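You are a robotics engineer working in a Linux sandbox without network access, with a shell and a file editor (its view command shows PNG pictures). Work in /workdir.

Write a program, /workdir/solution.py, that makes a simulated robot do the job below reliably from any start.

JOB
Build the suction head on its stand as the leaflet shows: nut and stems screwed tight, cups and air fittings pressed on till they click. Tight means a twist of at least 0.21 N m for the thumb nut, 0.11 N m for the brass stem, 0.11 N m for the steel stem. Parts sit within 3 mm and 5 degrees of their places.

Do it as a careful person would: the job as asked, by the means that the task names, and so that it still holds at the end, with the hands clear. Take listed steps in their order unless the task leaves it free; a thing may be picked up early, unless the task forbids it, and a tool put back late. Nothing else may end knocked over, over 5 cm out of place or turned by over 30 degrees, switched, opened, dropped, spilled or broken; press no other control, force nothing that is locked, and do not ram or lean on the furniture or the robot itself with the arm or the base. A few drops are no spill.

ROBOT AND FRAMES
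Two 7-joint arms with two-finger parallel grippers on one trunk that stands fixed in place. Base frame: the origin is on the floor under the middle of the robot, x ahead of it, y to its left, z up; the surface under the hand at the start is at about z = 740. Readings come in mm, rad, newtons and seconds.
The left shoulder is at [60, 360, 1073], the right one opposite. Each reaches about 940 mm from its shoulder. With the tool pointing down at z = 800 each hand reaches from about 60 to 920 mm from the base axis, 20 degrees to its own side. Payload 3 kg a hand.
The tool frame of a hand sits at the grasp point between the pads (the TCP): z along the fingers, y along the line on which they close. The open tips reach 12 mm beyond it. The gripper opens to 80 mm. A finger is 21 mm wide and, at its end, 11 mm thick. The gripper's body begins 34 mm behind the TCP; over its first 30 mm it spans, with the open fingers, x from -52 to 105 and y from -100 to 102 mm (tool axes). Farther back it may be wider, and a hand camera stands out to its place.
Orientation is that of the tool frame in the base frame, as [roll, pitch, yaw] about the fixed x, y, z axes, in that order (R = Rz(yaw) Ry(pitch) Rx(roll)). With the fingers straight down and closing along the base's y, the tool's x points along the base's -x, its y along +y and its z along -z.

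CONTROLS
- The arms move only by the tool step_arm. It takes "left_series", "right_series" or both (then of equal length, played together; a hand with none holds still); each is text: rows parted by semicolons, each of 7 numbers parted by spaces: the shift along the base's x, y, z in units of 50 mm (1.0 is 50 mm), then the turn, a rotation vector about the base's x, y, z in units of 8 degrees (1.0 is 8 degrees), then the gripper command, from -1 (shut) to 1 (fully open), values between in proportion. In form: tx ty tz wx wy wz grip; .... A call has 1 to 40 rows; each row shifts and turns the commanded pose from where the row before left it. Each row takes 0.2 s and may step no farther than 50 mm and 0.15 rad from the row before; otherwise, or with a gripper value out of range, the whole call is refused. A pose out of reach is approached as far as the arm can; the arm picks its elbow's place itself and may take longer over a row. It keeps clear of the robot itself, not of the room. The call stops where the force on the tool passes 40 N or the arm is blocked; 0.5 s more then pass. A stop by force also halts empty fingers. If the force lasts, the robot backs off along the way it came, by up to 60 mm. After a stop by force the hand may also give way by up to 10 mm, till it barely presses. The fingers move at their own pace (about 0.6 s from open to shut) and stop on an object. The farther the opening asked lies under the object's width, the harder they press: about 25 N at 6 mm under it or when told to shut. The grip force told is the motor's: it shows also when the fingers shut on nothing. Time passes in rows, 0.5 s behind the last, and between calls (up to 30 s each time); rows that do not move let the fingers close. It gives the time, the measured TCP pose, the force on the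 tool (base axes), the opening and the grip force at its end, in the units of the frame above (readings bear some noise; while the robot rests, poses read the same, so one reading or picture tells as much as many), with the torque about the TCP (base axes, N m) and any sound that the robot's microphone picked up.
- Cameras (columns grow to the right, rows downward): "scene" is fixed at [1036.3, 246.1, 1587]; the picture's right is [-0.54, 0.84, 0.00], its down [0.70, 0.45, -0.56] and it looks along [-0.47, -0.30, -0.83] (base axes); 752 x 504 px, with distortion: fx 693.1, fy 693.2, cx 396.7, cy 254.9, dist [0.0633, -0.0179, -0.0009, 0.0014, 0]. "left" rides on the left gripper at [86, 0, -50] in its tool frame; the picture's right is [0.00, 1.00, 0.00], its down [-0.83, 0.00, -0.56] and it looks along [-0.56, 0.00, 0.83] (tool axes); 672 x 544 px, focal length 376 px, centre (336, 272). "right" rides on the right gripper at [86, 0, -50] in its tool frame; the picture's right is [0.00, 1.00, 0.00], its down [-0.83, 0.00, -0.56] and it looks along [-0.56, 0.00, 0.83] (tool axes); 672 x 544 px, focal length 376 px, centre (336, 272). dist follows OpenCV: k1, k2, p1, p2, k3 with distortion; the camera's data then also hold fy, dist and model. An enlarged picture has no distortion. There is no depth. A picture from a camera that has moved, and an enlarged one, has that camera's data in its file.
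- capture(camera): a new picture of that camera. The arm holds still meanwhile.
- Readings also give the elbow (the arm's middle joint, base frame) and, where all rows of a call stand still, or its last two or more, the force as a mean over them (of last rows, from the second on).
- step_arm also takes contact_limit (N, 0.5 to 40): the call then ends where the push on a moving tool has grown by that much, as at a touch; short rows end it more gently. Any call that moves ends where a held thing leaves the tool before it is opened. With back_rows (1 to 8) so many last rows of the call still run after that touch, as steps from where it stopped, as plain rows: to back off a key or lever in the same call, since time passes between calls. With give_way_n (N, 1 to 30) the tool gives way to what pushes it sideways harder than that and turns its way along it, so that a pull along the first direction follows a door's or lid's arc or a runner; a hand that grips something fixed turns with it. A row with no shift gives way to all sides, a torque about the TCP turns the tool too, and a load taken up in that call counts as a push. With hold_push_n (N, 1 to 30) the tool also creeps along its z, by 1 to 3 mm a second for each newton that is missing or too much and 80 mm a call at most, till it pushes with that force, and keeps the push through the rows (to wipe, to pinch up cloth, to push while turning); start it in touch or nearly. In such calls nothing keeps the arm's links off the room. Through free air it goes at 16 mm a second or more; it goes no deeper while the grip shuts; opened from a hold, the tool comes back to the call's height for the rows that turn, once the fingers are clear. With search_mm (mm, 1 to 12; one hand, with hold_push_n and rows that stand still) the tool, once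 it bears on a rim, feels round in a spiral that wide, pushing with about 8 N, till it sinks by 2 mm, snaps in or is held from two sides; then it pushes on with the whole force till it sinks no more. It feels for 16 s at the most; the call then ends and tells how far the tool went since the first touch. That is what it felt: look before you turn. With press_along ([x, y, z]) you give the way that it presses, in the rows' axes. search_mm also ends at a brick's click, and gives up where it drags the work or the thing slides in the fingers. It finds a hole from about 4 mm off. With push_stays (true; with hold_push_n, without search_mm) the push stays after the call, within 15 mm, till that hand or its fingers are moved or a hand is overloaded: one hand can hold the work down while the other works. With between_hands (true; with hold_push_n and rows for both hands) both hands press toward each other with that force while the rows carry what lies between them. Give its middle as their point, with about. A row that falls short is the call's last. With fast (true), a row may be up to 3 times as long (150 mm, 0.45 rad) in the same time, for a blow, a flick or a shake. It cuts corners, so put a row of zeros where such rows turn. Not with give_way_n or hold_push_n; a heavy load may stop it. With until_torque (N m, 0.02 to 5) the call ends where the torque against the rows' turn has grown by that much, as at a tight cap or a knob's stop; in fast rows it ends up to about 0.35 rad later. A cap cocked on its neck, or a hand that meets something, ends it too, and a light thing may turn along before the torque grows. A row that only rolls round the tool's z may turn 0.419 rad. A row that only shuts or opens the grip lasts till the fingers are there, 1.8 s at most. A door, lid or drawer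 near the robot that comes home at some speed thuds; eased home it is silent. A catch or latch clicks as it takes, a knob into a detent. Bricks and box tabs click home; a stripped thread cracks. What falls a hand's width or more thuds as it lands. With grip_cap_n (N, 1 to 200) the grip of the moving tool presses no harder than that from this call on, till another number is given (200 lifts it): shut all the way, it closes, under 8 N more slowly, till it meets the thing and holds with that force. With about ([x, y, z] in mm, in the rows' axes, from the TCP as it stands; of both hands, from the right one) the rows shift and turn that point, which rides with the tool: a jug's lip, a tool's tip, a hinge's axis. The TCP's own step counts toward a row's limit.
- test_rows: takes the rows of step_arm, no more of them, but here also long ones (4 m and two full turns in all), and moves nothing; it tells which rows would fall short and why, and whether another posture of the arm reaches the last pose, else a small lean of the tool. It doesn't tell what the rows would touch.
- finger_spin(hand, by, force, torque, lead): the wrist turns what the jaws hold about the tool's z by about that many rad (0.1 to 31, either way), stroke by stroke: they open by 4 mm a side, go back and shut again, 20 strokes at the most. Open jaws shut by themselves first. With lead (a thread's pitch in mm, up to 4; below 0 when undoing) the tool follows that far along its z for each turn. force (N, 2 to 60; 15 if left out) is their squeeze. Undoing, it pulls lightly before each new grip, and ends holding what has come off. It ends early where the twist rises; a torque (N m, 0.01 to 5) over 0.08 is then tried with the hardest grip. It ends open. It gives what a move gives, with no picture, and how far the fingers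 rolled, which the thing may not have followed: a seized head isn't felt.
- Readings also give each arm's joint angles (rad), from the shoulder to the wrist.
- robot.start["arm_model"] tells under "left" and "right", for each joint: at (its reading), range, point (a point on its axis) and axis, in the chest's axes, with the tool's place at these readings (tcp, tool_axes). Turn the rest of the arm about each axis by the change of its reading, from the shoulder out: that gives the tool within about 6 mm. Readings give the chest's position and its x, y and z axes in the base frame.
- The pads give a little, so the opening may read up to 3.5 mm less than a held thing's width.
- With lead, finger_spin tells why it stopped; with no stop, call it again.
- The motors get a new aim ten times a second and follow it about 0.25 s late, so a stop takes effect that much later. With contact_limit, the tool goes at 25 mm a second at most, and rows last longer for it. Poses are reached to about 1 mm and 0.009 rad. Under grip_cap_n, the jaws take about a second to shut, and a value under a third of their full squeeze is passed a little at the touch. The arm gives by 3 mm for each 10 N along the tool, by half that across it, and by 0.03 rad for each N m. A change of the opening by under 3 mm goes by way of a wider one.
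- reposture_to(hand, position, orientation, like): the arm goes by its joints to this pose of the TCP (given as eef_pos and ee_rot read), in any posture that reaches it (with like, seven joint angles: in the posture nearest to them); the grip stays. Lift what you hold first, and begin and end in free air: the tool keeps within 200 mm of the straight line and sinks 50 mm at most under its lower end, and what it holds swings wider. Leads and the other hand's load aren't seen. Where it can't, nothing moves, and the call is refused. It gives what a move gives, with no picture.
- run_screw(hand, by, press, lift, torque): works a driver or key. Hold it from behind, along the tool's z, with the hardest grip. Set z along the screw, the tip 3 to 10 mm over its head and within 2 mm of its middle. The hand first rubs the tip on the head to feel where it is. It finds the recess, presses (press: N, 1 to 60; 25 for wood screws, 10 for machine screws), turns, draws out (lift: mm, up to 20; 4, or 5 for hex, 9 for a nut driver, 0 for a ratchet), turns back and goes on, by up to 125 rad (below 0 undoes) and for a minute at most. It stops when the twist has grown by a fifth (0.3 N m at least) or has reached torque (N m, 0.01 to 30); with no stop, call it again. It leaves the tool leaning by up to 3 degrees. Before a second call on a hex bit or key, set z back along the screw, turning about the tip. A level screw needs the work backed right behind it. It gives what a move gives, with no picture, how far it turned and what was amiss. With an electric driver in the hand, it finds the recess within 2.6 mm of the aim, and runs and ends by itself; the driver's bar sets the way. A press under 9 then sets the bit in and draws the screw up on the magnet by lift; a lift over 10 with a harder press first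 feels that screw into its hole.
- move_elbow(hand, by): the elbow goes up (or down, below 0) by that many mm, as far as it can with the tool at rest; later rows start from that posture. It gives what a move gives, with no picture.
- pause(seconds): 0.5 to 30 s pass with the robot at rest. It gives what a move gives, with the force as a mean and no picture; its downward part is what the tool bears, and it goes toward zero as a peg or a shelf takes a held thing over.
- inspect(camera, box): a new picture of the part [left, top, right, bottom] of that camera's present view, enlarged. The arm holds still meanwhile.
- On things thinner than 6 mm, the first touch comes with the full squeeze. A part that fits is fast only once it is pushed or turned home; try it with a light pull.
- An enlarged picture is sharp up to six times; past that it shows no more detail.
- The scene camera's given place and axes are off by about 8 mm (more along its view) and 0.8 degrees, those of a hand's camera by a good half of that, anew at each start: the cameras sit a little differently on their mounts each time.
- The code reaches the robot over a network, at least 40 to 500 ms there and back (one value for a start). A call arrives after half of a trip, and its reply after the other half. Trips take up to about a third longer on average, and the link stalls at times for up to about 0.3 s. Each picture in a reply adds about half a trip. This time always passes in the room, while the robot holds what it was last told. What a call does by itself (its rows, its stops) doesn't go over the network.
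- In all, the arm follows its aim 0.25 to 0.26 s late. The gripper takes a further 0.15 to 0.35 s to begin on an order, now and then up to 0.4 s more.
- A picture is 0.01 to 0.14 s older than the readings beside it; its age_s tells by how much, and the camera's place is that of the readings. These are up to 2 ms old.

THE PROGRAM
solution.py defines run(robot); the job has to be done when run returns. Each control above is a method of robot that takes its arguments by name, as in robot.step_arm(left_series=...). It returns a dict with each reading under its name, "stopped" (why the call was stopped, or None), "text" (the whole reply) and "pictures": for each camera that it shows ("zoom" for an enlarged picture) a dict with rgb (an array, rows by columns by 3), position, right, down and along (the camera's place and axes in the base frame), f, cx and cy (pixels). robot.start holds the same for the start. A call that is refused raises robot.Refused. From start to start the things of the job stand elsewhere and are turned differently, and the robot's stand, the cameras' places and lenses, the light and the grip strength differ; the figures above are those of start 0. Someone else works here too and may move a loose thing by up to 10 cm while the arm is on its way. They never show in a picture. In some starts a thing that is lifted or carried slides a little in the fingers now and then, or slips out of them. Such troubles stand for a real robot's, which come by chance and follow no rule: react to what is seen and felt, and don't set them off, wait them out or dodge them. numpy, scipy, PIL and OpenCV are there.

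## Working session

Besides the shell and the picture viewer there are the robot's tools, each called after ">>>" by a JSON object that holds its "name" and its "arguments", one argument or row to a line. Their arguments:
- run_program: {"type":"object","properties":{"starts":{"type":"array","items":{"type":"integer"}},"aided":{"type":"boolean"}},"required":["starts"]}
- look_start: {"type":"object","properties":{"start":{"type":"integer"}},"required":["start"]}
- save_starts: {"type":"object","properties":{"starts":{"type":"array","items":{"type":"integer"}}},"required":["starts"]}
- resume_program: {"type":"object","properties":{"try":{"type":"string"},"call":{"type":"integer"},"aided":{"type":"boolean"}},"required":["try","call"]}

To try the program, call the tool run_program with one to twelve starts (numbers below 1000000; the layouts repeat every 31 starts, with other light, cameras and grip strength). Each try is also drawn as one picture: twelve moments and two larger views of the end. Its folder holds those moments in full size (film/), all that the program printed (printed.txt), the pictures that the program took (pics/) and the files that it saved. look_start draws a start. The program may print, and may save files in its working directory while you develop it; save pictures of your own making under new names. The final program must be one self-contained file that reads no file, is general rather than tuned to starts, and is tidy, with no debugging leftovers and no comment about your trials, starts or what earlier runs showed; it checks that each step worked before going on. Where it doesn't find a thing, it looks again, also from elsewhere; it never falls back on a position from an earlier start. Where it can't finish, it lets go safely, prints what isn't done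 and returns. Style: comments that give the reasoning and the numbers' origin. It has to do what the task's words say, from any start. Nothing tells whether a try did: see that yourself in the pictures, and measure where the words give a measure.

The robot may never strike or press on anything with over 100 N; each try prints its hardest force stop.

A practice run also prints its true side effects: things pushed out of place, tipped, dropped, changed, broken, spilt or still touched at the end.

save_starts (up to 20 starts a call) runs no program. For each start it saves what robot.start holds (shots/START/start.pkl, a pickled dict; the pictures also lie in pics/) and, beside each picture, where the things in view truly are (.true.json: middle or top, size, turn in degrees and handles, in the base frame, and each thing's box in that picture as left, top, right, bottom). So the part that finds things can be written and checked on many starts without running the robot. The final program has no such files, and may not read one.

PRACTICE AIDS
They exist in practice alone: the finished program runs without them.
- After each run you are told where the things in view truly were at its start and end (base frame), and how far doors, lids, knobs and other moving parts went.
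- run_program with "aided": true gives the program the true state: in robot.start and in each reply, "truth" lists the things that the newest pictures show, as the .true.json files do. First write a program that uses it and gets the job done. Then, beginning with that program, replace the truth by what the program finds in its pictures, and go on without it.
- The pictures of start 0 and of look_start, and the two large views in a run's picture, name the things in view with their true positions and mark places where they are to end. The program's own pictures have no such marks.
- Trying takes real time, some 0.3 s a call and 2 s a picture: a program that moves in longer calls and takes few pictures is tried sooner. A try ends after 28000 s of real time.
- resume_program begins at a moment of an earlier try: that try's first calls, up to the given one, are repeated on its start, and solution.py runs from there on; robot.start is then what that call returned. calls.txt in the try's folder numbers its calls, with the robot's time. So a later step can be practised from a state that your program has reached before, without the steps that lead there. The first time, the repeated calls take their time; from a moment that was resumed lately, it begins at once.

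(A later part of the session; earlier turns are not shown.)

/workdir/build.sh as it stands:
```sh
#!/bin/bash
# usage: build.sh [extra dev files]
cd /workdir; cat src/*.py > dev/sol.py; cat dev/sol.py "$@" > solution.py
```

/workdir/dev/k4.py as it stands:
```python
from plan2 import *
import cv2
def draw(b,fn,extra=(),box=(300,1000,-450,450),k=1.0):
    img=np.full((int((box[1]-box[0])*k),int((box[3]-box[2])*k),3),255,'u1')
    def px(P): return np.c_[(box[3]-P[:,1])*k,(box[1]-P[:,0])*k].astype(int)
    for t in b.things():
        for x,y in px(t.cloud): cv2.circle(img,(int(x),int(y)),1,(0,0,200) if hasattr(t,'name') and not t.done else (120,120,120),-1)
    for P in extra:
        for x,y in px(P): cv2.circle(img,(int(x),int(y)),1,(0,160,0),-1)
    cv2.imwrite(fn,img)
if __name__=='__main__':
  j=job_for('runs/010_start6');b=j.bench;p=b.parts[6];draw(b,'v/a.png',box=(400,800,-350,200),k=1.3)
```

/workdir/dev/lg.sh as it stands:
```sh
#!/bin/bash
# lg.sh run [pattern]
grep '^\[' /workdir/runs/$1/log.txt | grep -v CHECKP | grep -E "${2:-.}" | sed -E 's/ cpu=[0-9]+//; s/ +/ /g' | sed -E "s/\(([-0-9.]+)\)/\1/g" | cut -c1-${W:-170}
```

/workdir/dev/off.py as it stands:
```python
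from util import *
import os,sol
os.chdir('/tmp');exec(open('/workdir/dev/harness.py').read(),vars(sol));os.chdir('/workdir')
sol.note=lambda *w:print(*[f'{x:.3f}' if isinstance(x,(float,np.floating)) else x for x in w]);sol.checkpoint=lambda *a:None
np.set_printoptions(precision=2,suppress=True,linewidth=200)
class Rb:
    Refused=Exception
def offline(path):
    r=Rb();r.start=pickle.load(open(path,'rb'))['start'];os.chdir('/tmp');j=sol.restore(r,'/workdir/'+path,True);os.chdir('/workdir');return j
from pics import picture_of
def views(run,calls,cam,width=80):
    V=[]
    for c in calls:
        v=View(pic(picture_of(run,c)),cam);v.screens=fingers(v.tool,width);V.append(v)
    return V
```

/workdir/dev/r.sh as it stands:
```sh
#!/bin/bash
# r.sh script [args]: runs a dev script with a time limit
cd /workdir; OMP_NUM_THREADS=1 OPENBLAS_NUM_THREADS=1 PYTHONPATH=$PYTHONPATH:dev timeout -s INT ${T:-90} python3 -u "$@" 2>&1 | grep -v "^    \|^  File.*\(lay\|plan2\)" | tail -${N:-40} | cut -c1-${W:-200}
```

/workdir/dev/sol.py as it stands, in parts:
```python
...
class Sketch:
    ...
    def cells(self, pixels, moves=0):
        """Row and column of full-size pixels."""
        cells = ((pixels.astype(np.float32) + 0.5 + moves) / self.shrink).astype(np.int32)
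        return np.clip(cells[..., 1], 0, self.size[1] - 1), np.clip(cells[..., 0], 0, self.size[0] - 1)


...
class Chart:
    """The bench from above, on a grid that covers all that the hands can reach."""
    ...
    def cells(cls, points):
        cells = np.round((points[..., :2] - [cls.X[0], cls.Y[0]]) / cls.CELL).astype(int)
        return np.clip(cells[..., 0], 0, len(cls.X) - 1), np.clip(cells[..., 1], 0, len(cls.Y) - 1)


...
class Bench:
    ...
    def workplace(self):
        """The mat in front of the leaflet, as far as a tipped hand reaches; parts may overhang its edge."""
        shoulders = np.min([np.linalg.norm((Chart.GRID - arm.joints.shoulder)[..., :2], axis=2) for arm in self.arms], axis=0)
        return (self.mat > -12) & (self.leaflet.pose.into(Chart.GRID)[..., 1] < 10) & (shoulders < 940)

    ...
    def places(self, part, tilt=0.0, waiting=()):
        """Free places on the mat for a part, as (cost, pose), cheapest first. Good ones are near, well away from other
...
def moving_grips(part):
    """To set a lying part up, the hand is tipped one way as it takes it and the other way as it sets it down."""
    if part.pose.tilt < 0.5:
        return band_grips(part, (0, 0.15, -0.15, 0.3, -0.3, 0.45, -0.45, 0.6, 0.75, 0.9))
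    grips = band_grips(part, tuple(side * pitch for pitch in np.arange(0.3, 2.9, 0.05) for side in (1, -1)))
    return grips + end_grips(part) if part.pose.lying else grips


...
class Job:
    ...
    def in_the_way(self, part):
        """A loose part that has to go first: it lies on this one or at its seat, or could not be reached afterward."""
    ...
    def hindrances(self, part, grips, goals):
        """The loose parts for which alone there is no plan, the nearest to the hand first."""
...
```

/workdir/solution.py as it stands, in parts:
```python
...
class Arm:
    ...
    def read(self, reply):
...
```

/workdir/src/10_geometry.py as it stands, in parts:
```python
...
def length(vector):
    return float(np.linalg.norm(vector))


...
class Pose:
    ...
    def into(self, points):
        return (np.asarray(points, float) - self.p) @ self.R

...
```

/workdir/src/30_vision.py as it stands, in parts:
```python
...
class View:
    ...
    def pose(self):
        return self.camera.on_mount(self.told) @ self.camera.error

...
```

>>> {"name": "run_program", "arguments": {
  "starts": [91,93,95,99,100,102,103,104,105,106,108,119]
}}

```text
start 91: the program ran to its end; ended at 1529 s after 523 calls; force stops 0; side effects: none; picture: runs/038_start91/film.png
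truly, at the start (base frame, mm): tool flange middle [847.0, -151.0, 772.0], turned 30.0 degrees; spacer middle [878.0, 56.0, 747.0], turned -55.0 degrees; tool arm middle [671.0, -59.0, 745.0], turned -146.0 degrees; thick washer middle [359.0, 66.0, 744.0], turned -93.0 degrees; brass stem middle [495.0, 26.0, 780.0], turned 153.0 degrees; suction cup middle [684.0, -12.0, 760.0], turned 126.0 degrees; steel stem middle [510.0, 120.0, 770.0], turned 116.0 degrees; suction cup middle [616.0, -130.0, 749.0], turned 30.0 degrees; air fitting middle [416.0, 126.0, 754.0], turned -158.0 degrees; air fitting middle [529.0, -170.0, 754.0], turned -29.0 degrees; thumb nut middle [607.0, 121.0, 749.0], turned 111.0 degrees; leaflet middle [565.0, -339.0, 873.0], turned -170.0 degrees; seal carton middle [875.0, -375.0, 755.0], turned -178.0 degrees; seal carton middle [872.0, -432.0, 755.0], turned 177.0 degrees
truly, at the end (base frame, mm): tool flange middle [635.0, 50.0, 802.0], turned -1.0 degrees; spacer middle [635.0, 50.0, 795.0], turned -2.0 degrees; tool arm middle [559.0, 50.0, 807.0], turned 180.0 degrees; thick washer middle [635.0, 49.0, 816.0], turned -97.0 degrees; brass stem middle [545.0, 50.0, 834.0], turned -36.0 degrees; suction cup middle [545.0, 50.0, 869.0], turned -80.0 degrees; steel stem middle [469.0, 50.0, 834.0], turned 123.0 degrees; suction cup middle [469.0, 50.0, 869.0], turned 137.0 degrees; air fitting middle [507.0, 50.0, 819.0], turned -98.0 degrees; air fitting middle [583.0, 50.0, 819.0], turned 45.0 degrees; thumb nut middle [635.0, 50.0, 829.0], turned -81.0 degrees; leaflet middle [565.0, -339.0, 873.0], turned -170.0 degrees
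The suction head is built.

start 93: the program ran to its end; ended at 1210 s after 392 calls; force stops 0; side effects: none; picture: runs/038_start93/film.png
truly, at the start (base frame, mm): tool flange middle [788.0, 43.0, 772.0], turned -90.0 degrees; spacer middle [587.0, 151.0, 747.0], turned -57.0 degrees; tool arm middle [676.0, -72.0, 745.0], turned -169.0 degrees; thick washer middle [506.0, -18.0, 744.0], turned -169.0 degrees; brass stem middle [443.0, -193.0, 770.0], turned 26.0 degrees; suction cup middle [467.0, -19.0, 753.0], turned 136.0 degrees; steel stem middle [725.0, -153.0, 770.0], turned -26.0 degrees; suction cup middle [526.0, 114.0, 750.0], turned 151.0 degrees; air fitting middle [538.0, -122.0, 754.0], turned -27.0 degrees; air fitting middle [631.0, -153.0, 754.0], turned -75.0 degrees; thumb nut middle [723.0, 101.0, 749.0], turned -161.0 degrees; leaflet middle [587.0, -330.0, 873.0], turned 177.0 degrees
truly, at the end (base frame, mm): tool flange middle [635.0, 50.0, 802.0], turned -1.0 degrees; spacer middle [635.0, 50.0, 795.0], turned 0.0 degrees; tool arm middle [558.0, 51.0, 807.0], turned 180.0 degrees; thick washer middle [635.0, 50.0, 816.0], turned -154.0 degrees; brass stem middle [545.0, 51.0, 834.0], turned 55.0 degrees; suction cup middle [545.0, 51.0, 869.0], turned 150.0 degrees; steel stem middle [469.0, 51.0, 834.0], turned 101.0 degrees; suction cup middle [469.0, 51.0, 869.0], turned -17.0 degrees; air fitting middle [507.0, 51.0, 819.0], turned -132.0 degrees; air fitting middle [583.0, 51.0, 819.0], turned 45.0 degrees; thumb nut middle [635.0, 50.0, 829.0], turned 112.0 degrees; leaflet middle [587.0, -330.0, 873.0], turned 177.0 degrees
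The suction head is built.

start 95: the program ran to its end; ended at 891 s after 318 calls; force stops 0; side effects: sh cup small is still touched; picture: runs/038_start95/film.png
truly, at the start (base frame, mm): tool flange middle [630.0, 126.0, 772.0], turned 38.0 degrees; spacer middle [805.0, 10.0, 747.0], turned -124.0 degrees; tool arm middle [826.0, -137.0, 745.0], turned 13.0 degrees; thick washer middle [893.0, 75.0, 744.0], turned -147.0 degrees; brass stem middle [620.0, -34.0, 770.0], turned 177.0 degrees; suction cup middle [452.0, 49.0, 753.0], turned 71.0 degrees; steel stem middle [523.0, 120.0, 770.0], turned -117.0 degrees; suction cup middle [734.0, -163.0, 763.0], turned 147.0 degrees; air fitting middle [368.0, -10.0, 754.0], turned -31.0 degrees; air fitting middle [570.0, 45.0, 764.0], turned -18.0 degrees; thumb nut middle [437.0, 105.0, 749.0], turned 30.0 degrees; leaflet middle [590.0, -356.0, 873.0], turned -176.0 degrees
truly, at the end (base frame, mm): tool flange middle [685.0, 50.0, 802.0], turned -1.0 degrees; spacer middle [685.0, 49.0, 795.0], turned 0.0 degrees; tool arm middle [609.0, 49.0, 807.0], turned -180.0 degrees; thick washer middle [685.0, 50.0, 816.0], turned -38.0 degrees; brass stem middle [595.0, 49.0, 834.0], turned 177.0 degrees; suction cup middle [595.0, 49.0, 869.0], turned -4.0 degrees; steel stem middle [519.0, 49.0, 834.0], turned -110.0 degrees; suction cup middle [519.0, 49.0, 869.0], turned 162.0 degrees; air fitting middle [368.0, -10.0, 754.0], turned -31.0 degrees; air fitting middle [393.0, 53.0, 755.0], turned 62.0 degrees; thumb nut middle [685.0, 50.0, 829.0], turned -27.0 degrees; leaflet middle [590.0, -356.0, 873.0], turned -176.0 degrees
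CRASH n fasten
    self.press(arm, part)
    ~~~~~~~~~~^^^^^^^^^^^
  File "solution.py", line 2263, in press
    note("press", push, arm.pose.p - tool.p, arm.force, arm.width, arm.stopped, part.clicked)
                                     ^^^^
NameError: name 'tool' is not defined. Did you mean: 'bool'?

start 99: the program ran to its end; ended at 1654 s after 475 calls; force stops 0; side effects: none; picture: runs/038_start99/film.png
truly, at the start (base frame, mm): tool flange middle [821.0, 89.0, 772.0], turned 4.0 degrees; spacer middle [561.0, -50.0, 747.0], turned 77.0 degrees; tool arm middle [688.0, -130.0, 745.0], turned 180.0 degrees; thick washer middle [503.0, 121.0, 744.0], turned 76.0 degrees; brass stem middle [669.0, -190.0, 770.0], turned 28.0 degrees; suction cup middle [693.0, -95.0, 753.0], turned 161.0 degrees; steel stem middle [545.0, -161.0, 749.0], turned -117.0 degrees; suction cup middle [414.0, 31.0, 753.0], turned 114.0 degrees; air fitting middle [290.0, -138.0, 754.0], turned -160.0 degrees; air fitting middle [639.0, -59.0, 754.0], turned -167.0 degrees; thumb nut middle [865.0, 21.0, 749.0], turned 102.0 degrees; leaflet middle [511.0, -327.0, 873.0], turned -179.0 degrees
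truly, at the end (base frame, mm): tool flange middle [635.0, 50.0, 802.0], turned 179.0 degrees; spacer middle [636.0, 50.0, 795.0], turned 179.0 degrees; tool arm middle [559.0, 49.0, 807.0], turned -180.0 degrees; thick washer middle [635.0, 50.0, 816.0], turned 83.0 degrees; brass stem middle [545.0, 49.0, 834.0], turned -166.0 degrees; suction cup middle [545.0, 49.0, 869.0], turned 161.0 degrees; steel stem middle [469.0, 49.0, 834.0], turned 179.0 degrees; suction cup middle [469.0, 49.0, 869.0], turned 175.0 degrees; air fitting middle [507.0, 49.0, 819.0], turned -62.0 degrees; air fitting middle [583.0, 50.0, 819.0], turned -92.0 degrees; thumb nut middle [635.0, 50.0, 829.0], turned 169.0 degrees; leaflet middle [511.0, -328.0, 873.0], turned -179.0 degrees
The suction head is built.

start 100: the program ran to its end; ended at 1007 s after 325 calls; force stops 0; side effects: sh cup big is still touched; picture: runs/038_start100/film.png
truly, at the start (base frame, mm): tool flange middle [877.0, 48.0, 772.0], turned -158.0 degrees; spacer middle [601.0, -73.0, 747.0], turned -29.0 degrees; tool arm middle [680.0, -157.0, 745.0], turned 176.0 degrees; thick washer middle [780.0, 160.0, 744.0], turned -43.0 degrees; brass stem middle [558.0, 8.0, 761.0], turned -137.0 degrees; suction cup middle [426.0, -8.0, 753.0], turned 54.0 degrees; steel stem middle [364.0, 2.0, 770.0], turned -54.0 degrees; suction cup middle [711.0, -155.0, 763.0], turned 179.0 degrees; air fitting middle [315.0, -125.0, 754.0], turned -116.0 degrees; air fitting middle [384.0, -155.0, 754.0], turned 45.0 degrees; thumb nut middle [741.0, 59.0, 749.0], turned 45.0 degrees; leaflet middle [550.0, -368.0, 873.0], turned -168.0 degrees; seal carton middle [875.0, -375.0, 755.0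], turned -178.0 degrees
truly, at the end (base frame, mm): tool flange middle [635.0, 50.0, 802.0], turned -1.0 degrees; spacer middle [635.0, 50.0, 795.0], turned -1.0 degrees; tool arm middle [558.0, 50.0, 807.0], turned 179.0 degrees; thick washer middle [635.0, 49.0, 816.0], turned -53.0 degrees; brass stem middle [545.0, 51.0, 834.0], turned 121.0 degrees; suction cup middle [545.0, 51.0, 869.0], turned 80.0 degrees; steel stem middle [469.0, 51.0, 834.0], turned -20.0 degrees; suction cup middle [424.0, -206.0, 753.0], turned -165.0 degrees; air fitting middle [315.0, -125.0, 754.0], turned -116.0 degrees; air fitting middle [384.0, -155.0, 754.0], turned 45.0 degrees; thumb nut middle [635.0, 50.0, 829.0], turned 78.0 degrees; leaflet middle [550.0, -368.0, 873.0], turned -168.0 degrees
CRASH n fasten
    self.press(arm, part)
    ~~~~~~~~~~^^^^^^^^^^^
  File "solution.py", line 2263, in press
    note("press", push, arm.pose.p - tool.p, arm.force, arm.width, arm.stopped, part.clicked)
                                     ^^^^
NameError: name 'tool' is not defined. Did you mean: 'bool'?

start 102: the program ran to its end; ended at 1786 s after 695 calls; force stops 0; side effects: none; picture: runs/038_start102/film.png
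truly, at the start (base frame, mm): tool flange middle [875.0, -33.0, 772.0], turned -24.0 degrees; spacer middle [765.0, -115.0, 747.0], turned 161.0 degrees; tool arm middle [659.0, -207.0, 745.0], turned -172.0 degrees; thick washer middle [759.0, -28.0, 744.0], turned -94.0 degrees; brass stem middle [596.0, -82.0, 770.0], turned -81.0 degrees; suction cup middle [582.0, -149.0, 753.0], turned 92.0 degrees; steel stem middle [443.0, 15.0, 780.0], turned -157.0 degrees; suction cup middle [370.0, -165.0, 769.0], turned 37.0 degrees; air fitting middle [456.0, 78.0, 754.0], turned 177.0 degrees; air fitting middle [325.0, -298.0, 754.0], turned -88.0 degrees; thumb nut middle [740.0, 35.0, 749.0], turned -114.0 degrees; leaflet middle [577.0, -412.0, 873.0], turned 166.0 degrees
truly, at the end (base frame, mm): tool flange middle [635.0, 0.0, 802.0], turned 179.0 degrees; spacer middle [635.0, 0.0, 795.0], turned -1.0 degrees; tool arm middle [559.0, 1.0, 807.0], turned 180.0 degrees; thick washer middle [635.0, 0.0, 816.0], turned -65.0 degrees; brass stem middle [545.0, 1.0, 834.0], turned -81.0 degrees; suction cup middle [545.0, 1.0, 869.0], turned 108.0 degrees; steel stem middle [469.0, 1.0, 834.0], turned 148.0 degrees; suction cup middle [469.0, 1.0, 869.0], turned 52.0 degrees; air fitting middle [583.0, 0.0, 819.0], turned 101.0 degrees; air fitting middle [325.0, -298.0, 754.0], turned -88.0 degrees; thumb nut middle [635.0, 0.0, 829.0], turned -124.0 degrees; leaflet middle [577.0, -412.0, 873.0], turned 166.0 degrees
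Giving up: the outer air fitting is nowhere to be seen.
Not done: outer air fitting

start 103: the program ran to its end; ended at 583 s after 121 calls; force stops 0; side effects: none; picture: runs/038_start103/film.png
truly, at the start (base frame, mm): tool flange middle [774.0, -2.0, 772.0], turned 65.0 degrees; spacer middle [869.0, -24.0, 747.0], turned 71.0 degrees; tool arm middle [634.0, -166.0, 745.0], turned -1.0 degrees; thick washer middle [577.0, -99.0, 744.0], turned 165.0 degrees; brass stem middle [476.0, -72.0, 770.0], turned -105.0 degrees; suction cup middle [581.0, 6.0, 762.0], turned -149.0 degrees; steel stem middle [480.0, -224.0, 770.0], turned 172.0 degrees; suction cup middle [296.0, -124.0, 753.0], turned 149.0 degrees; air fitting middle [350.0, -51.0, 754.0], turned -53.0 degrees; air fitting middle [391.0, -219.0, 754.0], turned -79.0 degrees; thumb nut middle [796.0, -93.0, 749.0], turned -80.0 degrees; leaflet middle [542.0, -389.0, 873.0], turned 170.0 degrees
truly, at the end (base frame, mm): tool flange middle [774.0, -2.0, 772.0], turned 65.0 degrees; spacer middle [869.0, -24.0, 747.0], turned 71.0 degrees; tool arm middle [634.0, -166.0, 745.0], turned -1.0 degrees; thick washer middle [577.0, -99.0, 744.0], turned 165.0 degrees; brass stem middle [476.0, -72.0, 770.0], turned -105.0 degrees; suction cup middle [581.0, 6.0, 762.0], turned -149.0 degrees; steel stem middle [480.0, -224.0, 770.0], turned 172.0 degrees; suction cup middle [296.0, -124.0, 753.0], turned 149.0 degrees; air fitting middle [350.0, -51.0, 754.0], turned -53.0 degrees; air fitting middle [391.0, -219.0, 754.0], turned -79.0 degrees; thumb nut middle [360.0, 4.0, 749.0], turned -50.0 degrees; leaflet middle [542.0, -389.0, 873.0], turned 170.0 degrees
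Giving up: there is no way to grip the spacer.
Not done: tool flange, spacer, tool arm, washer, thumb nut, brass stem, steel stem, black cup, orange cup, inner air fitting, outer air fitting

start 104: the program ran to its end; ended at 1216 s after 356 calls; force stops 0; side effects: none; picture: runs/038_start104/film.png
truly, at the start (base frame, mm): tool flange middle [762.0, 43.0, 772.0], turned 117.0 degrees; spacer middle [881.0, -44.0, 747.0], turned 9.0 degrees; tool arm middle [696.0, -121.0, 745.0], turned 3.0 degrees; thick washer middle [671.0, 84.0, 744.0], turned 127.0 degrees; brass stem middle [772.0, -187.0, 770.0], turned -100.0 degrees; suction cup middle [702.0, -75.0, 753.0], turned 161.0 degrees; steel stem middle [576.0, 39.0, 780.0], turned -53.0 degrees; suction cup middle [640.0, -106.0, 763.0], turned 17.0 degrees; air fitting middle [412.0, 66.0, 754.0], turned 30.0 degrees; air fitting middle [536.0, -184.0, 754.0], turned -106.0 degrees; thumb nut middle [697.0, -206.0, 749.0], turned 72.0 degrees; leaflet middle [538.0, -389.0, 873.0], turned 176.0 degrees; seal carton middle [875.0, -425.0, 755.0], turned -178.0 degrees; seal carton middle [872.0, -482.0, 755.0], turned 177.0 degrees
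truly, at the end (base frame, mm): tool flange middle [635.0, 0.0, 802.0], turned 179.0 degrees; spacer middle [634.0, 0.0, 795.0], turned -2.0 degrees; tool arm middle [558.0, 0.0, 807.0], turned 180.0 degrees; thick washer middle [634.0, 0.0, 816.0], turned 141.0 degrees; brass stem middle [545.0, 0.0, 834.0], turned -86.0 degrees; suction cup middle [545.0, 0.0, 869.0], turned 145.0 degrees; steel stem middle [469.0, 1.0, 834.0], turned -78.0 degrees; suction cup middle [469.0, 1.0, 869.0], turned 17.0 degrees; air fitting middle [507.0, 1.0, 819.0], turned 30.0 degrees; air fitting middle [583.0, 0.0, 819.0], turned -167.0 degrees; thumb nut middle [635.0, 0.0, 829.0], turned 58.0 degrees; leaflet middle [538.0, -389.0, 873.0], turned 176.0 degrees
The suction head is built.

start 105: the program ran to its end; ended at 1068 s after 344 calls; force stops 0; side effects: sh cup big is still touched; picture: runs/038_start105/film.png
truly, at the start (base frame, mm): tool flange middle [673.0, -34.0, 772.0], turned 5.0 degrees; spacer middle [790.0, 109.0, 747.0], turned 43.0 degrees; tool arm middle [836.0, -27.0, 745.0], turned -129.0 degrees; thick washer middle [821.0, 191.0, 744.0], turned -155.0 degrees; brass stem middle [603.0, 161.0, 751.0], turned -135.0 degrees; suction cup middle [795.0, -56.0, 763.0], turned -114.0 degrees; steel stem middle [742.0, -2.0, 770.0], turned 33.0 degrees; suction cup middle [858.0, -19.0, 763.0], turned 107.0 degrees; air fitting middle [653.0, -239.0, 754.0], turned -38.0 degrees; air fitting middle [479.0, -204.0, 754.0], turned 58.0 degrees; thumb nut middle [747.0, 246.0, 749.0], turned -147.0 degrees; leaflet middle [884.0, -276.0, 873.0], turned -130.0 degrees
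truly, at the end (base frame, mm): tool flange middle [661.0, 95.0, 802.0], turned 44.0 degrees; spacer middle [661.0, 95.0, 795.0], turned -136.0 degrees; tool arm middle [606.0, 41.0, 807.0], turned -135.0 degrees; thick washer middle [661.0, 95.0, 816.0], turned -171.0 degrees; brass stem middle [597.0, 32.0, 834.0], turned 37.0 degrees; suction cup middle [597.0, 32.0, 869.0], turned -129.0 degrees; steel stem middle [543.0, -21.0, 834.0], turned 41.0 degrees; suction cup middle [712.0, -220.0, 753.0], turned -12.0 degrees; air fitting middle [653.0, -239.0, 754.0], turned -38.0 degrees; air fitting middle [479.0, -204.0, 754.0], turned 58.0 degrees; thumb nut middle [661.0, 95.0, 829.0], turned 175.0 degrees; leaflet middle [884.0, -276.0, 873.0], turned -130.0 degrees
CRASH n fasten
    self.press(arm, part)
    ~~~~~~~~~~^^^^^^^^^^^
  File "solution.py", line 2263, in press
    note("press", push, arm.pose.p - tool.p, arm.force, arm.width, arm.stopped, part.clicked)
                                     ^^^^
NameError: name 'tool' is not defined. Did you mean: 'bool'?

start 106: the program ran to its end; ended at 888 s after 262 calls; force stops 0; side effects: sh cup big is still touched; picture: runs/038_start106/film.png
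truly, at the start (base frame, mm): tool flange middle [791.0, 293.0, 772.0], turned -51.0 degrees; spacer middle [691.0, 344.0, 747.0], turned 141.0 degrees; tool arm middle [781.0, 67.0, 745.0], turned -146.0 degrees; thick washer middle [672.0, -33.0, 744.0], turned 105.0 degrees; brass stem middle [527.0, 80.0, 780.0], turned 49.0 degrees; suction cup middle [627.0, 56.0, 753.0], turned -123.0 degrees; steel stem middle [443.0, 39.0, 780.0], turned -71.0 degrees; suction cup middle [832.0, 80.0, 763.0], turned 135.0 degrees; air fitting middle [585.0, -196.0, 754.0], turned 66.0 degrees; air fitting middle [445.0, -16.0, 754.0], turned 72.0 degrees; thumb nut middle [657.0, 257.0, 749.0], turned -166.0 degrees; leaflet middle [802.0, -171.0, 873.0], turned -138.0 degrees
truly, at the end (base frame, mm): tool flange middle [590.0, 166.0, 802.0], turned 45.0 degrees; spacer middle [590.0, 166.0, 795.0], turned -135.0 degrees; tool arm middle [537.0, 111.0, 807.0], turned -134.0 degrees; thick washer middle [590.0, 165.0, 816.0], turned 121.0 degrees; brass stem middle [528.0, 101.0, 834.0], turned 126.0 degrees; suction cup middle [528.0, 101.0, 869.0], turned -3.0 degrees; steel stem middle [475.0, 46.0, 834.0], turned -38.0 degrees; suction cup middle [729.0, 211.0, 753.0], turned -104.0 degrees; air fitting middle [585.0, -196.0, 754.0], turned 66.0 degrees; air fitting middle [445.0, -16.0, 754.0], turned 72.0 degrees; thumb nut middle [590.0, 166.0, 829.0], turned -169.0 degrees; leaflet middle [802.0, -171.0, 873.0], turned -138.0 degrees
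CRASH n fasten
    self.press(arm, part)
    ~~~~~~~~~~^^^^^^^^^^^
  File "solution.py", line 2263, in press
    note("press", push, arm.pose.p - tool.p, arm.force, arm.width, arm.stopped, part.clicked)
                                     ^^^^
NameError: name 'tool' is not defined. Did you mean: 'bool'?

start 108: the program ran to its end; ended at 936 s after 295 calls; force stops 0; side effects: sh cup small is still touched; picture: runs/038_start108/film.png
truly, at the start (base frame, mm): tool flange middle [874.0, 191.0, 772.0], turned -12.0 degrees; spacer middle [636.0, 71.0, 747.0], turned -121.0 degrees; tool arm middle [785.0, 51.0, 745.0], turned -120.0 degrees; thick washer middle [720.0, 349.0, 744.0], turned 24.0 degrees; brass stem middle [671.0, -69.0, 770.0], turned -109.0 degrees; suction cup middle [613.0, 244.0, 752.0], turned -75.0 degrees; steel stem middle [403.0, -62.0, 770.0], turned 122.0 degrees; suction cup middle [458.0, -178.0, 753.0], turned 141.0 degrees; air fitting middle [555.0, -214.0, 754.0], turned -108.0 degrees; air fitting middle [426.0, -125.0, 754.0], turned 4.0 degrees; thumb nut middle [382.0, 50.0, 749.0], turned 42.0 degrees; leaflet middle [833.0, -176.0, 873.0], turned -127.0 degrees
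truly, at the end (base frame, mm): tool flange middle [591.0, 166.0, 802.0], turned 44.0 degrees; tool arm middle [537.0, 111.0, 807.0], turned -135.0 degrees; brass stem middle [528.0, 102.0, 834.0], turned -108.0 degrees; suction cup middle [528.0, 102.0, 869.0], turned 142.0 degrees; steel stem middle [475.0, 48.0, 834.0], turned 141.0 degrees; suction cup middle [475.0, 48.0, 869.0], turned 171.0 degrees; air fitting middle [555.0, -214.0, 754.0], turned -108.0 degrees; air fitting middle [426.0, -125.0, 754.0], turned 4.0 degrees; leaflet middle [833.0, -176.0, 873.0], turned -127.0 degrees
CRASH n fasten
    self.press(arm, part)
    ~~~~~~~~~~^^^^^^^^^^^
  File "solution.py", line 2263, in press
    note("press", push, arm.pose.p - tool.p, arm.force, arm.width, arm.stopped, part.clicked)
                                     ^^^^
NameError: name 'tool' is not defined. Did you mean: 'bool'?

start 119: the program ran to its end; ended at 930 s after 288 calls; force stops 0; side effects: sh cup big is still touched; picture: runs/038_start119/film.png
truly, at the start (base frame, mm): tool flange middle [861.0, -7.0, 772.0], turned -14.0 degrees; spacer middle [750.0, 15.0, 747.0], turned 100.0 degrees; tool arm middle [702.0, -143.0, 745.0], turned 173.0 degrees; thick washer middle [550.0, -164.0, 744.0], turned 105.0 degrees; brass stem middle [581.0, -56.0, 770.0], turned -169.0 degrees; suction cup middle [597.0, 110.0, 752.0], turned 29.0 degrees; steel stem middle [569.0, 46.0, 780.0], turned -159.0 degrees; suction cup middle [373.0, -89.0, 769.0], turned 168.0 degrees; air fitting middle [543.0, -47.0, 754.0], turned 156.0 degrees; air fitting middle [343.0, 94.0, 754.0], turned -171.0 degrees; thumb nut middle [659.0, -50.0, 749.0], turned -35.0 degrees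; leaflet middle [577.0, -356.0, 873.0], turned -171.0 degrees; seal carton middle [875.0, -375.0, 755.0], turned -178.0 degrees; seal carton middle [872.0, -432.0, 755.0], turned 177.0 degrees
truly, at the end (base frame, mm): tool flange middle [635.0, 50.0, 802.0], turned -1.0 degrees; spacer middle [634.0, 50.0, 795.0], turned 178.0 degrees; tool arm middle [558.0, 49.0, 807.0], turned -180.0 degrees; thick washer middle [634.0, 50.0, 816.0], turned 129.0 degrees; brass stem middle [545.0, 49.0, 834.0], turned -176.0 degrees; suction cup middle [545.0, 49.0, 869.0], turned -20.0 degrees; steel stem middle [469.0, 48.0, 834.0], turned -165.0 degrees; suction cup middle [373.0, -89.0, 769.0], turned 168.0 degrees; air fitting middle [543.0, -47.0, 754.0], turned 156.0 degrees; air fitting middle [343.0, 94.0, 754.0], turned -171.0 degrees; thumb nut middle [635.0, 50.0, 829.0], turned -103.0 degrees; leaflet middle [577.0, -356.0, 873.0], turned -171.0 degrees
CRASH n fasten
    self.press(arm, part)
    ~~~~~~~~~~^^^^^^^^^^^
  File "solution.py", line 2263, in press
    note("press", push, arm.pose.p - tool.p, arm.force, arm.width, arm.stopped, part.clicked)
                                     ^^^^
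NameError: name 'tool' is not defined. Did you mean: 'bool'?
```

```bash
cd /workdir; sed -i 's/note("press", push, arm.pose.p - tool.p, /note("press", push, part.pose.p - self.bench.seat(part).p, /' src/70_hands.py
cat > dev/names.py <<'E'
import sys,symtable,builtins,ast
src=open(sys.argv[1]).read();top=symtable.symtable(src,'s','exec')
known={s.get_name() for s in top.get_symbols() if s.is_assigned() or s.is_imported() or s.is_namespace()}|set(dir(builtins))
def walk(t):
    for s in t.get_symbols():
        if s.is_global() and s.is_referenced() and s.get_name() not in known: print('UNDEFINED',s.get_name(),'in',t.get_name(),t.get_lineno())
    for c in t.get_children(): walk(c)
walk(top)
T=ast.parse(src)
stored={n.attr for n in ast.walk(T) if isinstance(n,ast.Attribute) and isinstance(n.ctx,ast.Store)}|{n.name for n in ast.walk(T) if isinstance(n,(ast.FunctionDef,ast.ClassDef))}|{n.id for n in ast.walk(T) if isinstance(n,ast.Name) and isinstance(n.ctx,ast.Store)}
def root(n):
    while isinstance(n,ast.Attribute): n=n.value
    return getattr(n,'id',None)
odd={n.attr for n in ast.walk(T) if isinstance(n,ast.Attribute) and n.attr not in stored and root(n) in('self','arm','part','bench','plan','job','other','grip','view','space')}
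import numpy
odd={a for a in odd if not any(hasattr(k,a) for k in(numpy.ma.MaskedArray,list,dict,str,set))}-{'Refused','start','opening','spin','way','pause','_replace'}
if odd: print('ATTRIBUTES?',odd)
E
echo 'python3 dev/names.py solution.py' >> build.sh; ./build.sh dev/harness.py; W=200 dev/sb.sh 038_start103 30 "SETB|aside|plan|shove|search"
```

```text
[28] search tool arm 0.652 [ 558.27 -165.51 740. ] 0.000
[28] search tool flange 0.617 [773.6 -1.33 739.82] 0.000
[28] search spacer 0.546 [869.52 -22.83 739.34] 0.000
[28] search thumb nut 0.681 [796.59 -92.61 739.73] 0.000
[28] search brass stem 0.542 [476.62 -72.91 739.45] 0.000
[28] search orange cup 0.655 [ 296.73 -125.53 740.08] 0.000
[28] search black cup 0.577 [592.82 7.04 756.33] 1.170
[28] search inner air fitting 0.464 [ 391.68 -220.39 740.51] 0.000
[28] search outer air fitting 0.467 [349.86 -51.93 740.64] 0.000
[28] search steel stem 0.492 [ 480.76 -225.04 739.22] 0.000
[28] search washer 0.631 [577.33 -99.66 739.43] 0.000
[28] aside spacer 12 None
[28] shove spacer None
[28] aside thumb nut 8 ('right', 2.54, [ 0., 0., -1.], [ 0., 0., 19.5], [360., 4., 740.05], 0.0, 0.0, (43.2, [ 0., 0., 50.]))
[54] SETBACK there is no way to grip the spacer
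[60] search spacer 0.545 [869.25 -23.68 739.73] 0.000
[66] search spacer 0.554 [869.21 -23.97 739.94] 0.000
[72] search spacer 0.515 [869.34 -23.64 740.04] 0.000
[78] search spacer 0.569 [869.19 -23.77 740.11] 0.000
[84] search spacer 0.559 [869.26 -23.8 740.1 ] 0.000
[90] search spacer 0.575 [869.22 -23.79 739.92] 0.000
[96] search spacer 0.546 [869.22 -23.8 739.93] 0.000
[102] search spacer 0.576 [869.46 -23.83 739.79] 0.000
[108] search spacer 0.567 [869.22 -23.76 739.79] 0.000
[114] search spacer 0.573 [869.15 -23.77 739.73] 0.000
[120] search spacer 0.562 [869.17 -23.87 739.79] 0.000
```

```bash
cd /workdir; W=200 dev/lg.sh 038_start102 "SETB|outer|gone" | cut -c1-130 | head -24; cat dev/f3.py
```

```text
[28 t=37] search outer air fitting 0.260 [ 260.25 -161.39 757.37] 1.998
[81 t=179] SETBACK the spacer has slipped
[87 t=189] search outer air fitting 0.000 None None
[330 t=963] search outer air fitting 0.303 [580.78 -36.39 747.52] 0.000
[336 t=991] search outer air fitting 0.000 None None
[342 t=1002] search outer air fitting 0.000 None None
[348 t=1012] search outer air fitting 0.000 None None
[355 t=1025] search outer air fitting 0.000 None None
[362 t=1037] search outer air fitting 0.263 [468.08 -11.24 747.01] 0.000
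[368 t=1050] search outer air fitting 0.281 [469.03 14.47 747.18] 0.000
[374 t=1064] search outer air fitting 0.000 None None
[380 t=1074] search outer air fitting 0.291 [514.75 -14.09 749.74] 0.000
[386 t=1090] search outer air fitting 0.261 [559.16 -14.99 776.19] 2.551
[392 t=1106] search outer air fitting 0.000 None None
[398 t=1117] search outer air fitting 0.000 None None
[404 t=1128] search outer air fitting 0.195 [678.04 34.92 748.44] 0.000
[412 t=1149] search outer air fitting 0.000 None None
[418 t=1160] search outer air fitting 0.000 None None
[424 t=1170] search outer air fitting 0.000 None None
[430 t=1180] search outer air fitting 0.000 None None
[430 t=1180] SETBACK the outer air fitting is nowhere to be seen
[446 t=1198] search outer air fitting 0.337 [257.55 -81.47 753.54] 1.807
[452 t=1221] examined outer air fitting [-1.48 -4.71 -2.46] 1.807 1.856 0.277 0.200
[458 t=1231] search outer air fitting 0.000 None None
from off import *
from k4 import draw
ims=[]
for f in sys.argv[1:]:
    run,n,k=f.split(':');b=offline(f'runs/{run}/state_{n}.pkl').bench;p=b.parts[int(k)];c=p.middle
    draw(b,'/tmp/q.png',box=(c[0]-180,c[0]+180,c[1]-180,c[1]+180),k=1.2);ims.append(cv2.imread('/tmp/q.png'))
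    print(f,c,p.pose.axis,[round(t.gap(p.cloud)) for t in b.fixed()[:3]])
cv2.imwrite('v/a.png',np.hstack(ims))
```

```bash
cd /workdir; ls runs/038_start102/state_* | head -30 | tr '\n' ' '; cat > dev/f14.py <<'E'
from off import *
b=offline('runs/038_start102/state_28.pkl').bench
p=np.array([325,-298,740.]);c=Chart.cells(p);print('mat',b.mat[c],'wp',b.workplace()[c],'leaflet',b.leaflet.pose.into(p),b.leaflet.pose.p,b.leaflet.pose.yaw,[length((p-a.joints.shoulder)[:2]) for a in b.arms])
E
dev/r.sh dev/f14.py; python3 dev/pics.py 038_start102 5 6 7 8 | tail -1; ls runs/038_start102/pics | head -8; cat dev/pics.py
```

```text
runs/038_start102/state_105.pkl runs/038_start102/state_118.pkl runs/038_start102/state_126.pkl runs/038_start102/state_149.pkl runs/038_start102/state_156.pkl runs/038_start102/state_167.pkl runs/038_start102/state_174.pkl runs/038_start102/state_206.pkl runs/038_start102/state_213.pkl runs/038_start102/state_237.pkl runs/038_start102/state_244.pkl runs/038_start102/state_268.pkl runs/038_start102/state_276.pkl runs/038_start102/state_28.pkl runs/038_start102/state_284.pkl runs/038_start102/state_291.pkl runs/038_start102/state_299.pkl runs/038_start102/state_306.pkl runs/038_start102/state_314.pkl runs/038_start102/state_430.pkl runs/038_start102/state_446.pkl runs/038_start102/state_452.pkl runs/038_start102/state_54.pkl runs/038_start102/state_572.pkl runs/038_start102/state_61.pkl runs/038_start102/state_71.pkl runs/038_start102/state_78.pkl runs/038_start102/state_81.pkl runs/038_start102/state_87.pkl runs/038_start102/state_94.pkl mat 40.0 wp False leaflet [276.34  44.67   2.83] [ 604.16 -318.63  737.17] 2.9075778259337732 [709.2827910840641, 272.1316757160033]
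000_left.json
000_left.png
000_right.json
000_right.png
000_scene.json
000_scene.png
006_zoom.json
006_zoom.png
import sys,cv2,glob,numpy as np,re
def picture_of(run,call):
    t=[l for l in open(f'/workdir/runs/{run}/texts.txt') if re.match(r'#\d+ (inspect|capture)',l)]
    k=[int(l.split()[0][1:]) for l in t].index(call)
    fs=sorted(glob.glob(f'/workdir/runs/{run}/pics/*.png'),key=lambda f:int(f.split('/')[-1].split('_')[0]))
    fs=[f for f in fs if int(f.split('/')[-1].split('_')[0])>0]
    return fs[k+len(fs)-len(t)]
if __name__=='__main__':
    ims=[];run=None
    for a in sys.argv[1:]:
        if 'start' in a: run=a;continue
        im=cv2.resize(cv2.imread(picture_of(run,int(a))),(440,356),interpolation=cv2.INTER_AREA);im=(255*(im/255)**.7).astype('u1');cv2.putText(im,a,(4,16),0,.6,(0,255,255),2);ims.append(im)
    n=min(3,len(ims));ims+=[ims[0]*0]*(-len(ims)%n)
    cv2.imwrite('/workdir/v/a.png',np.vstack([np.hstack(ims[i:i+n]) for i in range(0,len(ims),n)]))
```

View /workdir/runs/038_start102/film.png

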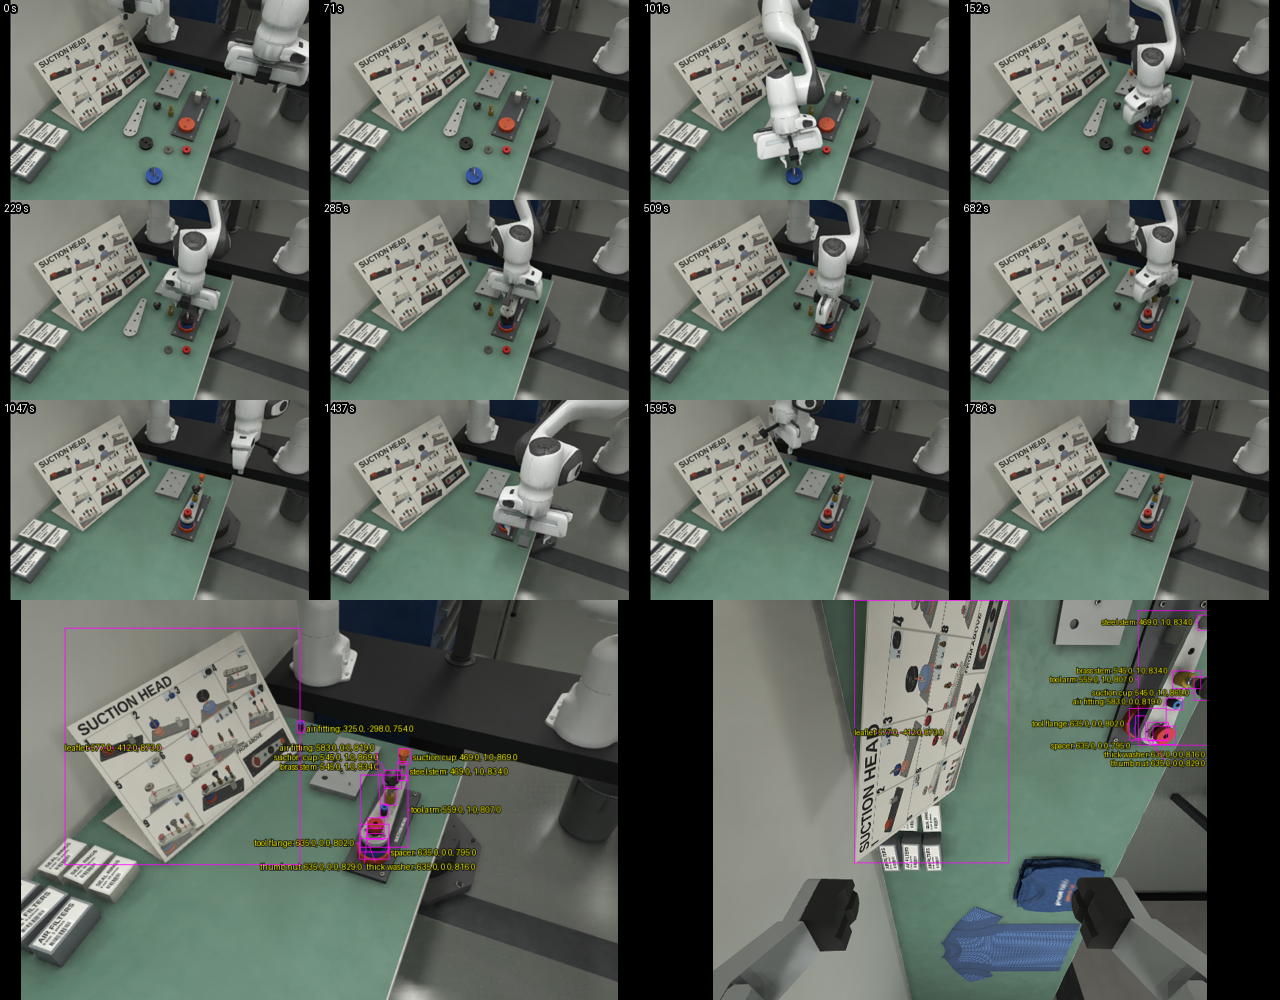

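```bash
cd /workdir; cat dev/lay.py | head -60; cat > dev/f14.py <<'E'
from off import *
j=offline('runs/038_start103/state_54.pkl');b=j.bench
j=offline('runs/038_start103/state_60.pkl');b=j.bench;p=b.parts[1]
print(j.in_the_way(b.parts[0]).name,[o.name for o in j.hindrances(p,moving_grips(p),b.places(p))])
E
dev/r.sh dev/f14.py
```

```text
# dry jobs from the saved truth
from plan2 import *
import json
from t6 import truth_of
def first_state(run): return sorted(glob.glob(f'runs/{run}/state_*.pkl'),key=lambda f:int(f.split('_')[-1][:-4]))[0]
def stand_of(s,start):
    c=Camera();pic=start['pictures']['scene'];v=View(pic,c);c.cast=mat_colour(v.rgb)
    st=find_stand([v],740);p=st.pose
    C=[upright([x,y,740],np.pi) for x in(585,635,685,735) for y in(-50,0,50,100)]+[upright([625.4+35.35*(a+b),130.7+35.35*(b-a),740],-2.356) for a in(-2,-1,0,1,2) for b in(-1,0,1)]
    q=min(C,key=lambda q:length(q.p-p.p)+100*abs(wrap(q.yaw-p.yaw)));return q,length(q.p-p.p)
def job_true(s):
    ref=offline(first_state('024_start5')).bench
    r=Rb();r.start=pickle.load(open(f'shots/{s}/start.pkl','rb'));j=Job(r);b=j.bench
    q,off=stand_of(s,r.start);b.stand=Thing(STAND,q);b.tray=Thing(TRAY,q@TRAY_ON_BENCH);T=truth_of(s)
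    cells=Chart.cells((ref.stand.pose@q.inverse()).out(Chart.GRID));b.mat=ref.mat[cells];b.bare=ref.bare[cells]
    L0=upright([788,-182,740],np.radians(-132)).inverse()@ref.leaflet.pose;t=T['leaflet'][0]
    b.leaflet=Thing(LEAFLET,upright([*t['centre'][:2],740],np.radians(t["yaw"]))@L0@Pose([0,-float(os.environ.get("M",0)),0]))
    b.arms[0].camera.known=True
    for k,p in enumerate(b.parts):
        L=T.get(p.name.replace('inner ','').replace('outer ',''),[])
        if len(L)<=(k==10): print('missing',p.name);p.pose=p.resting(q.out([300,60,0]),0);continue
        t=L[k==10];tilt=np.radians(t['tilt']) if t['tilt']>5 else 0.
        p.pose=p.resting(np.r_[t['centre'][:2],max(740,t['foot_top_z'][0]) if not tilt or t['foot_top_z'][0]>742 else 740],np.radians(t['yaw']+(90 if tilt or k==1 else 0)),tilt)
    return j,off
if __name__=='__main__':
  for s in sys.argv[1:]:
    j,off=job_true(int(s));out=[]
    def note(*w):
        if w[0]=='aside': out.append(w[1]+('✗' if not w[3] else f'({w[3][0][0]}{w[3][1]:.0f}{" skew" if w[3][6] else ""})'))
        elif w[0]=='shove': out.append('SHOVE '+w[1]+('✗' if not w[2] else ''))
        elif w[0]=='SETBACK': out.append('SETBACK')
        elif w[0]=='plan' and w[2] and w[2][1]>3.5 and 'outer' not in w[1]: out.append(f'[{w[1]} {w[2][1]}]')
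    sol.note=note
    import io,contextlib;f=io.StringIO()
    with contextlib.redirect_stdout(f): dry(j)
    import re;out=[re.sub(r"^(.*)$",r"\1",k)+("x%d"%n if n>1 else "") for k,n in ((k,len(list(g))) for k,g in itertools.groupby(out))]
    print(s,j.bench.stand.pose.p[:2].round(),round(off),', '.join(out),f.getvalue().split()[-1],'' if 'centre' in f.getvalue() else 'NOCENTRE',flush=True)
Traceback (most recent call last):
  File "/workdir/dev/f14.py", line 4, in <module>
AttributeError: 'NoneType' object has no attribute 'name'
```

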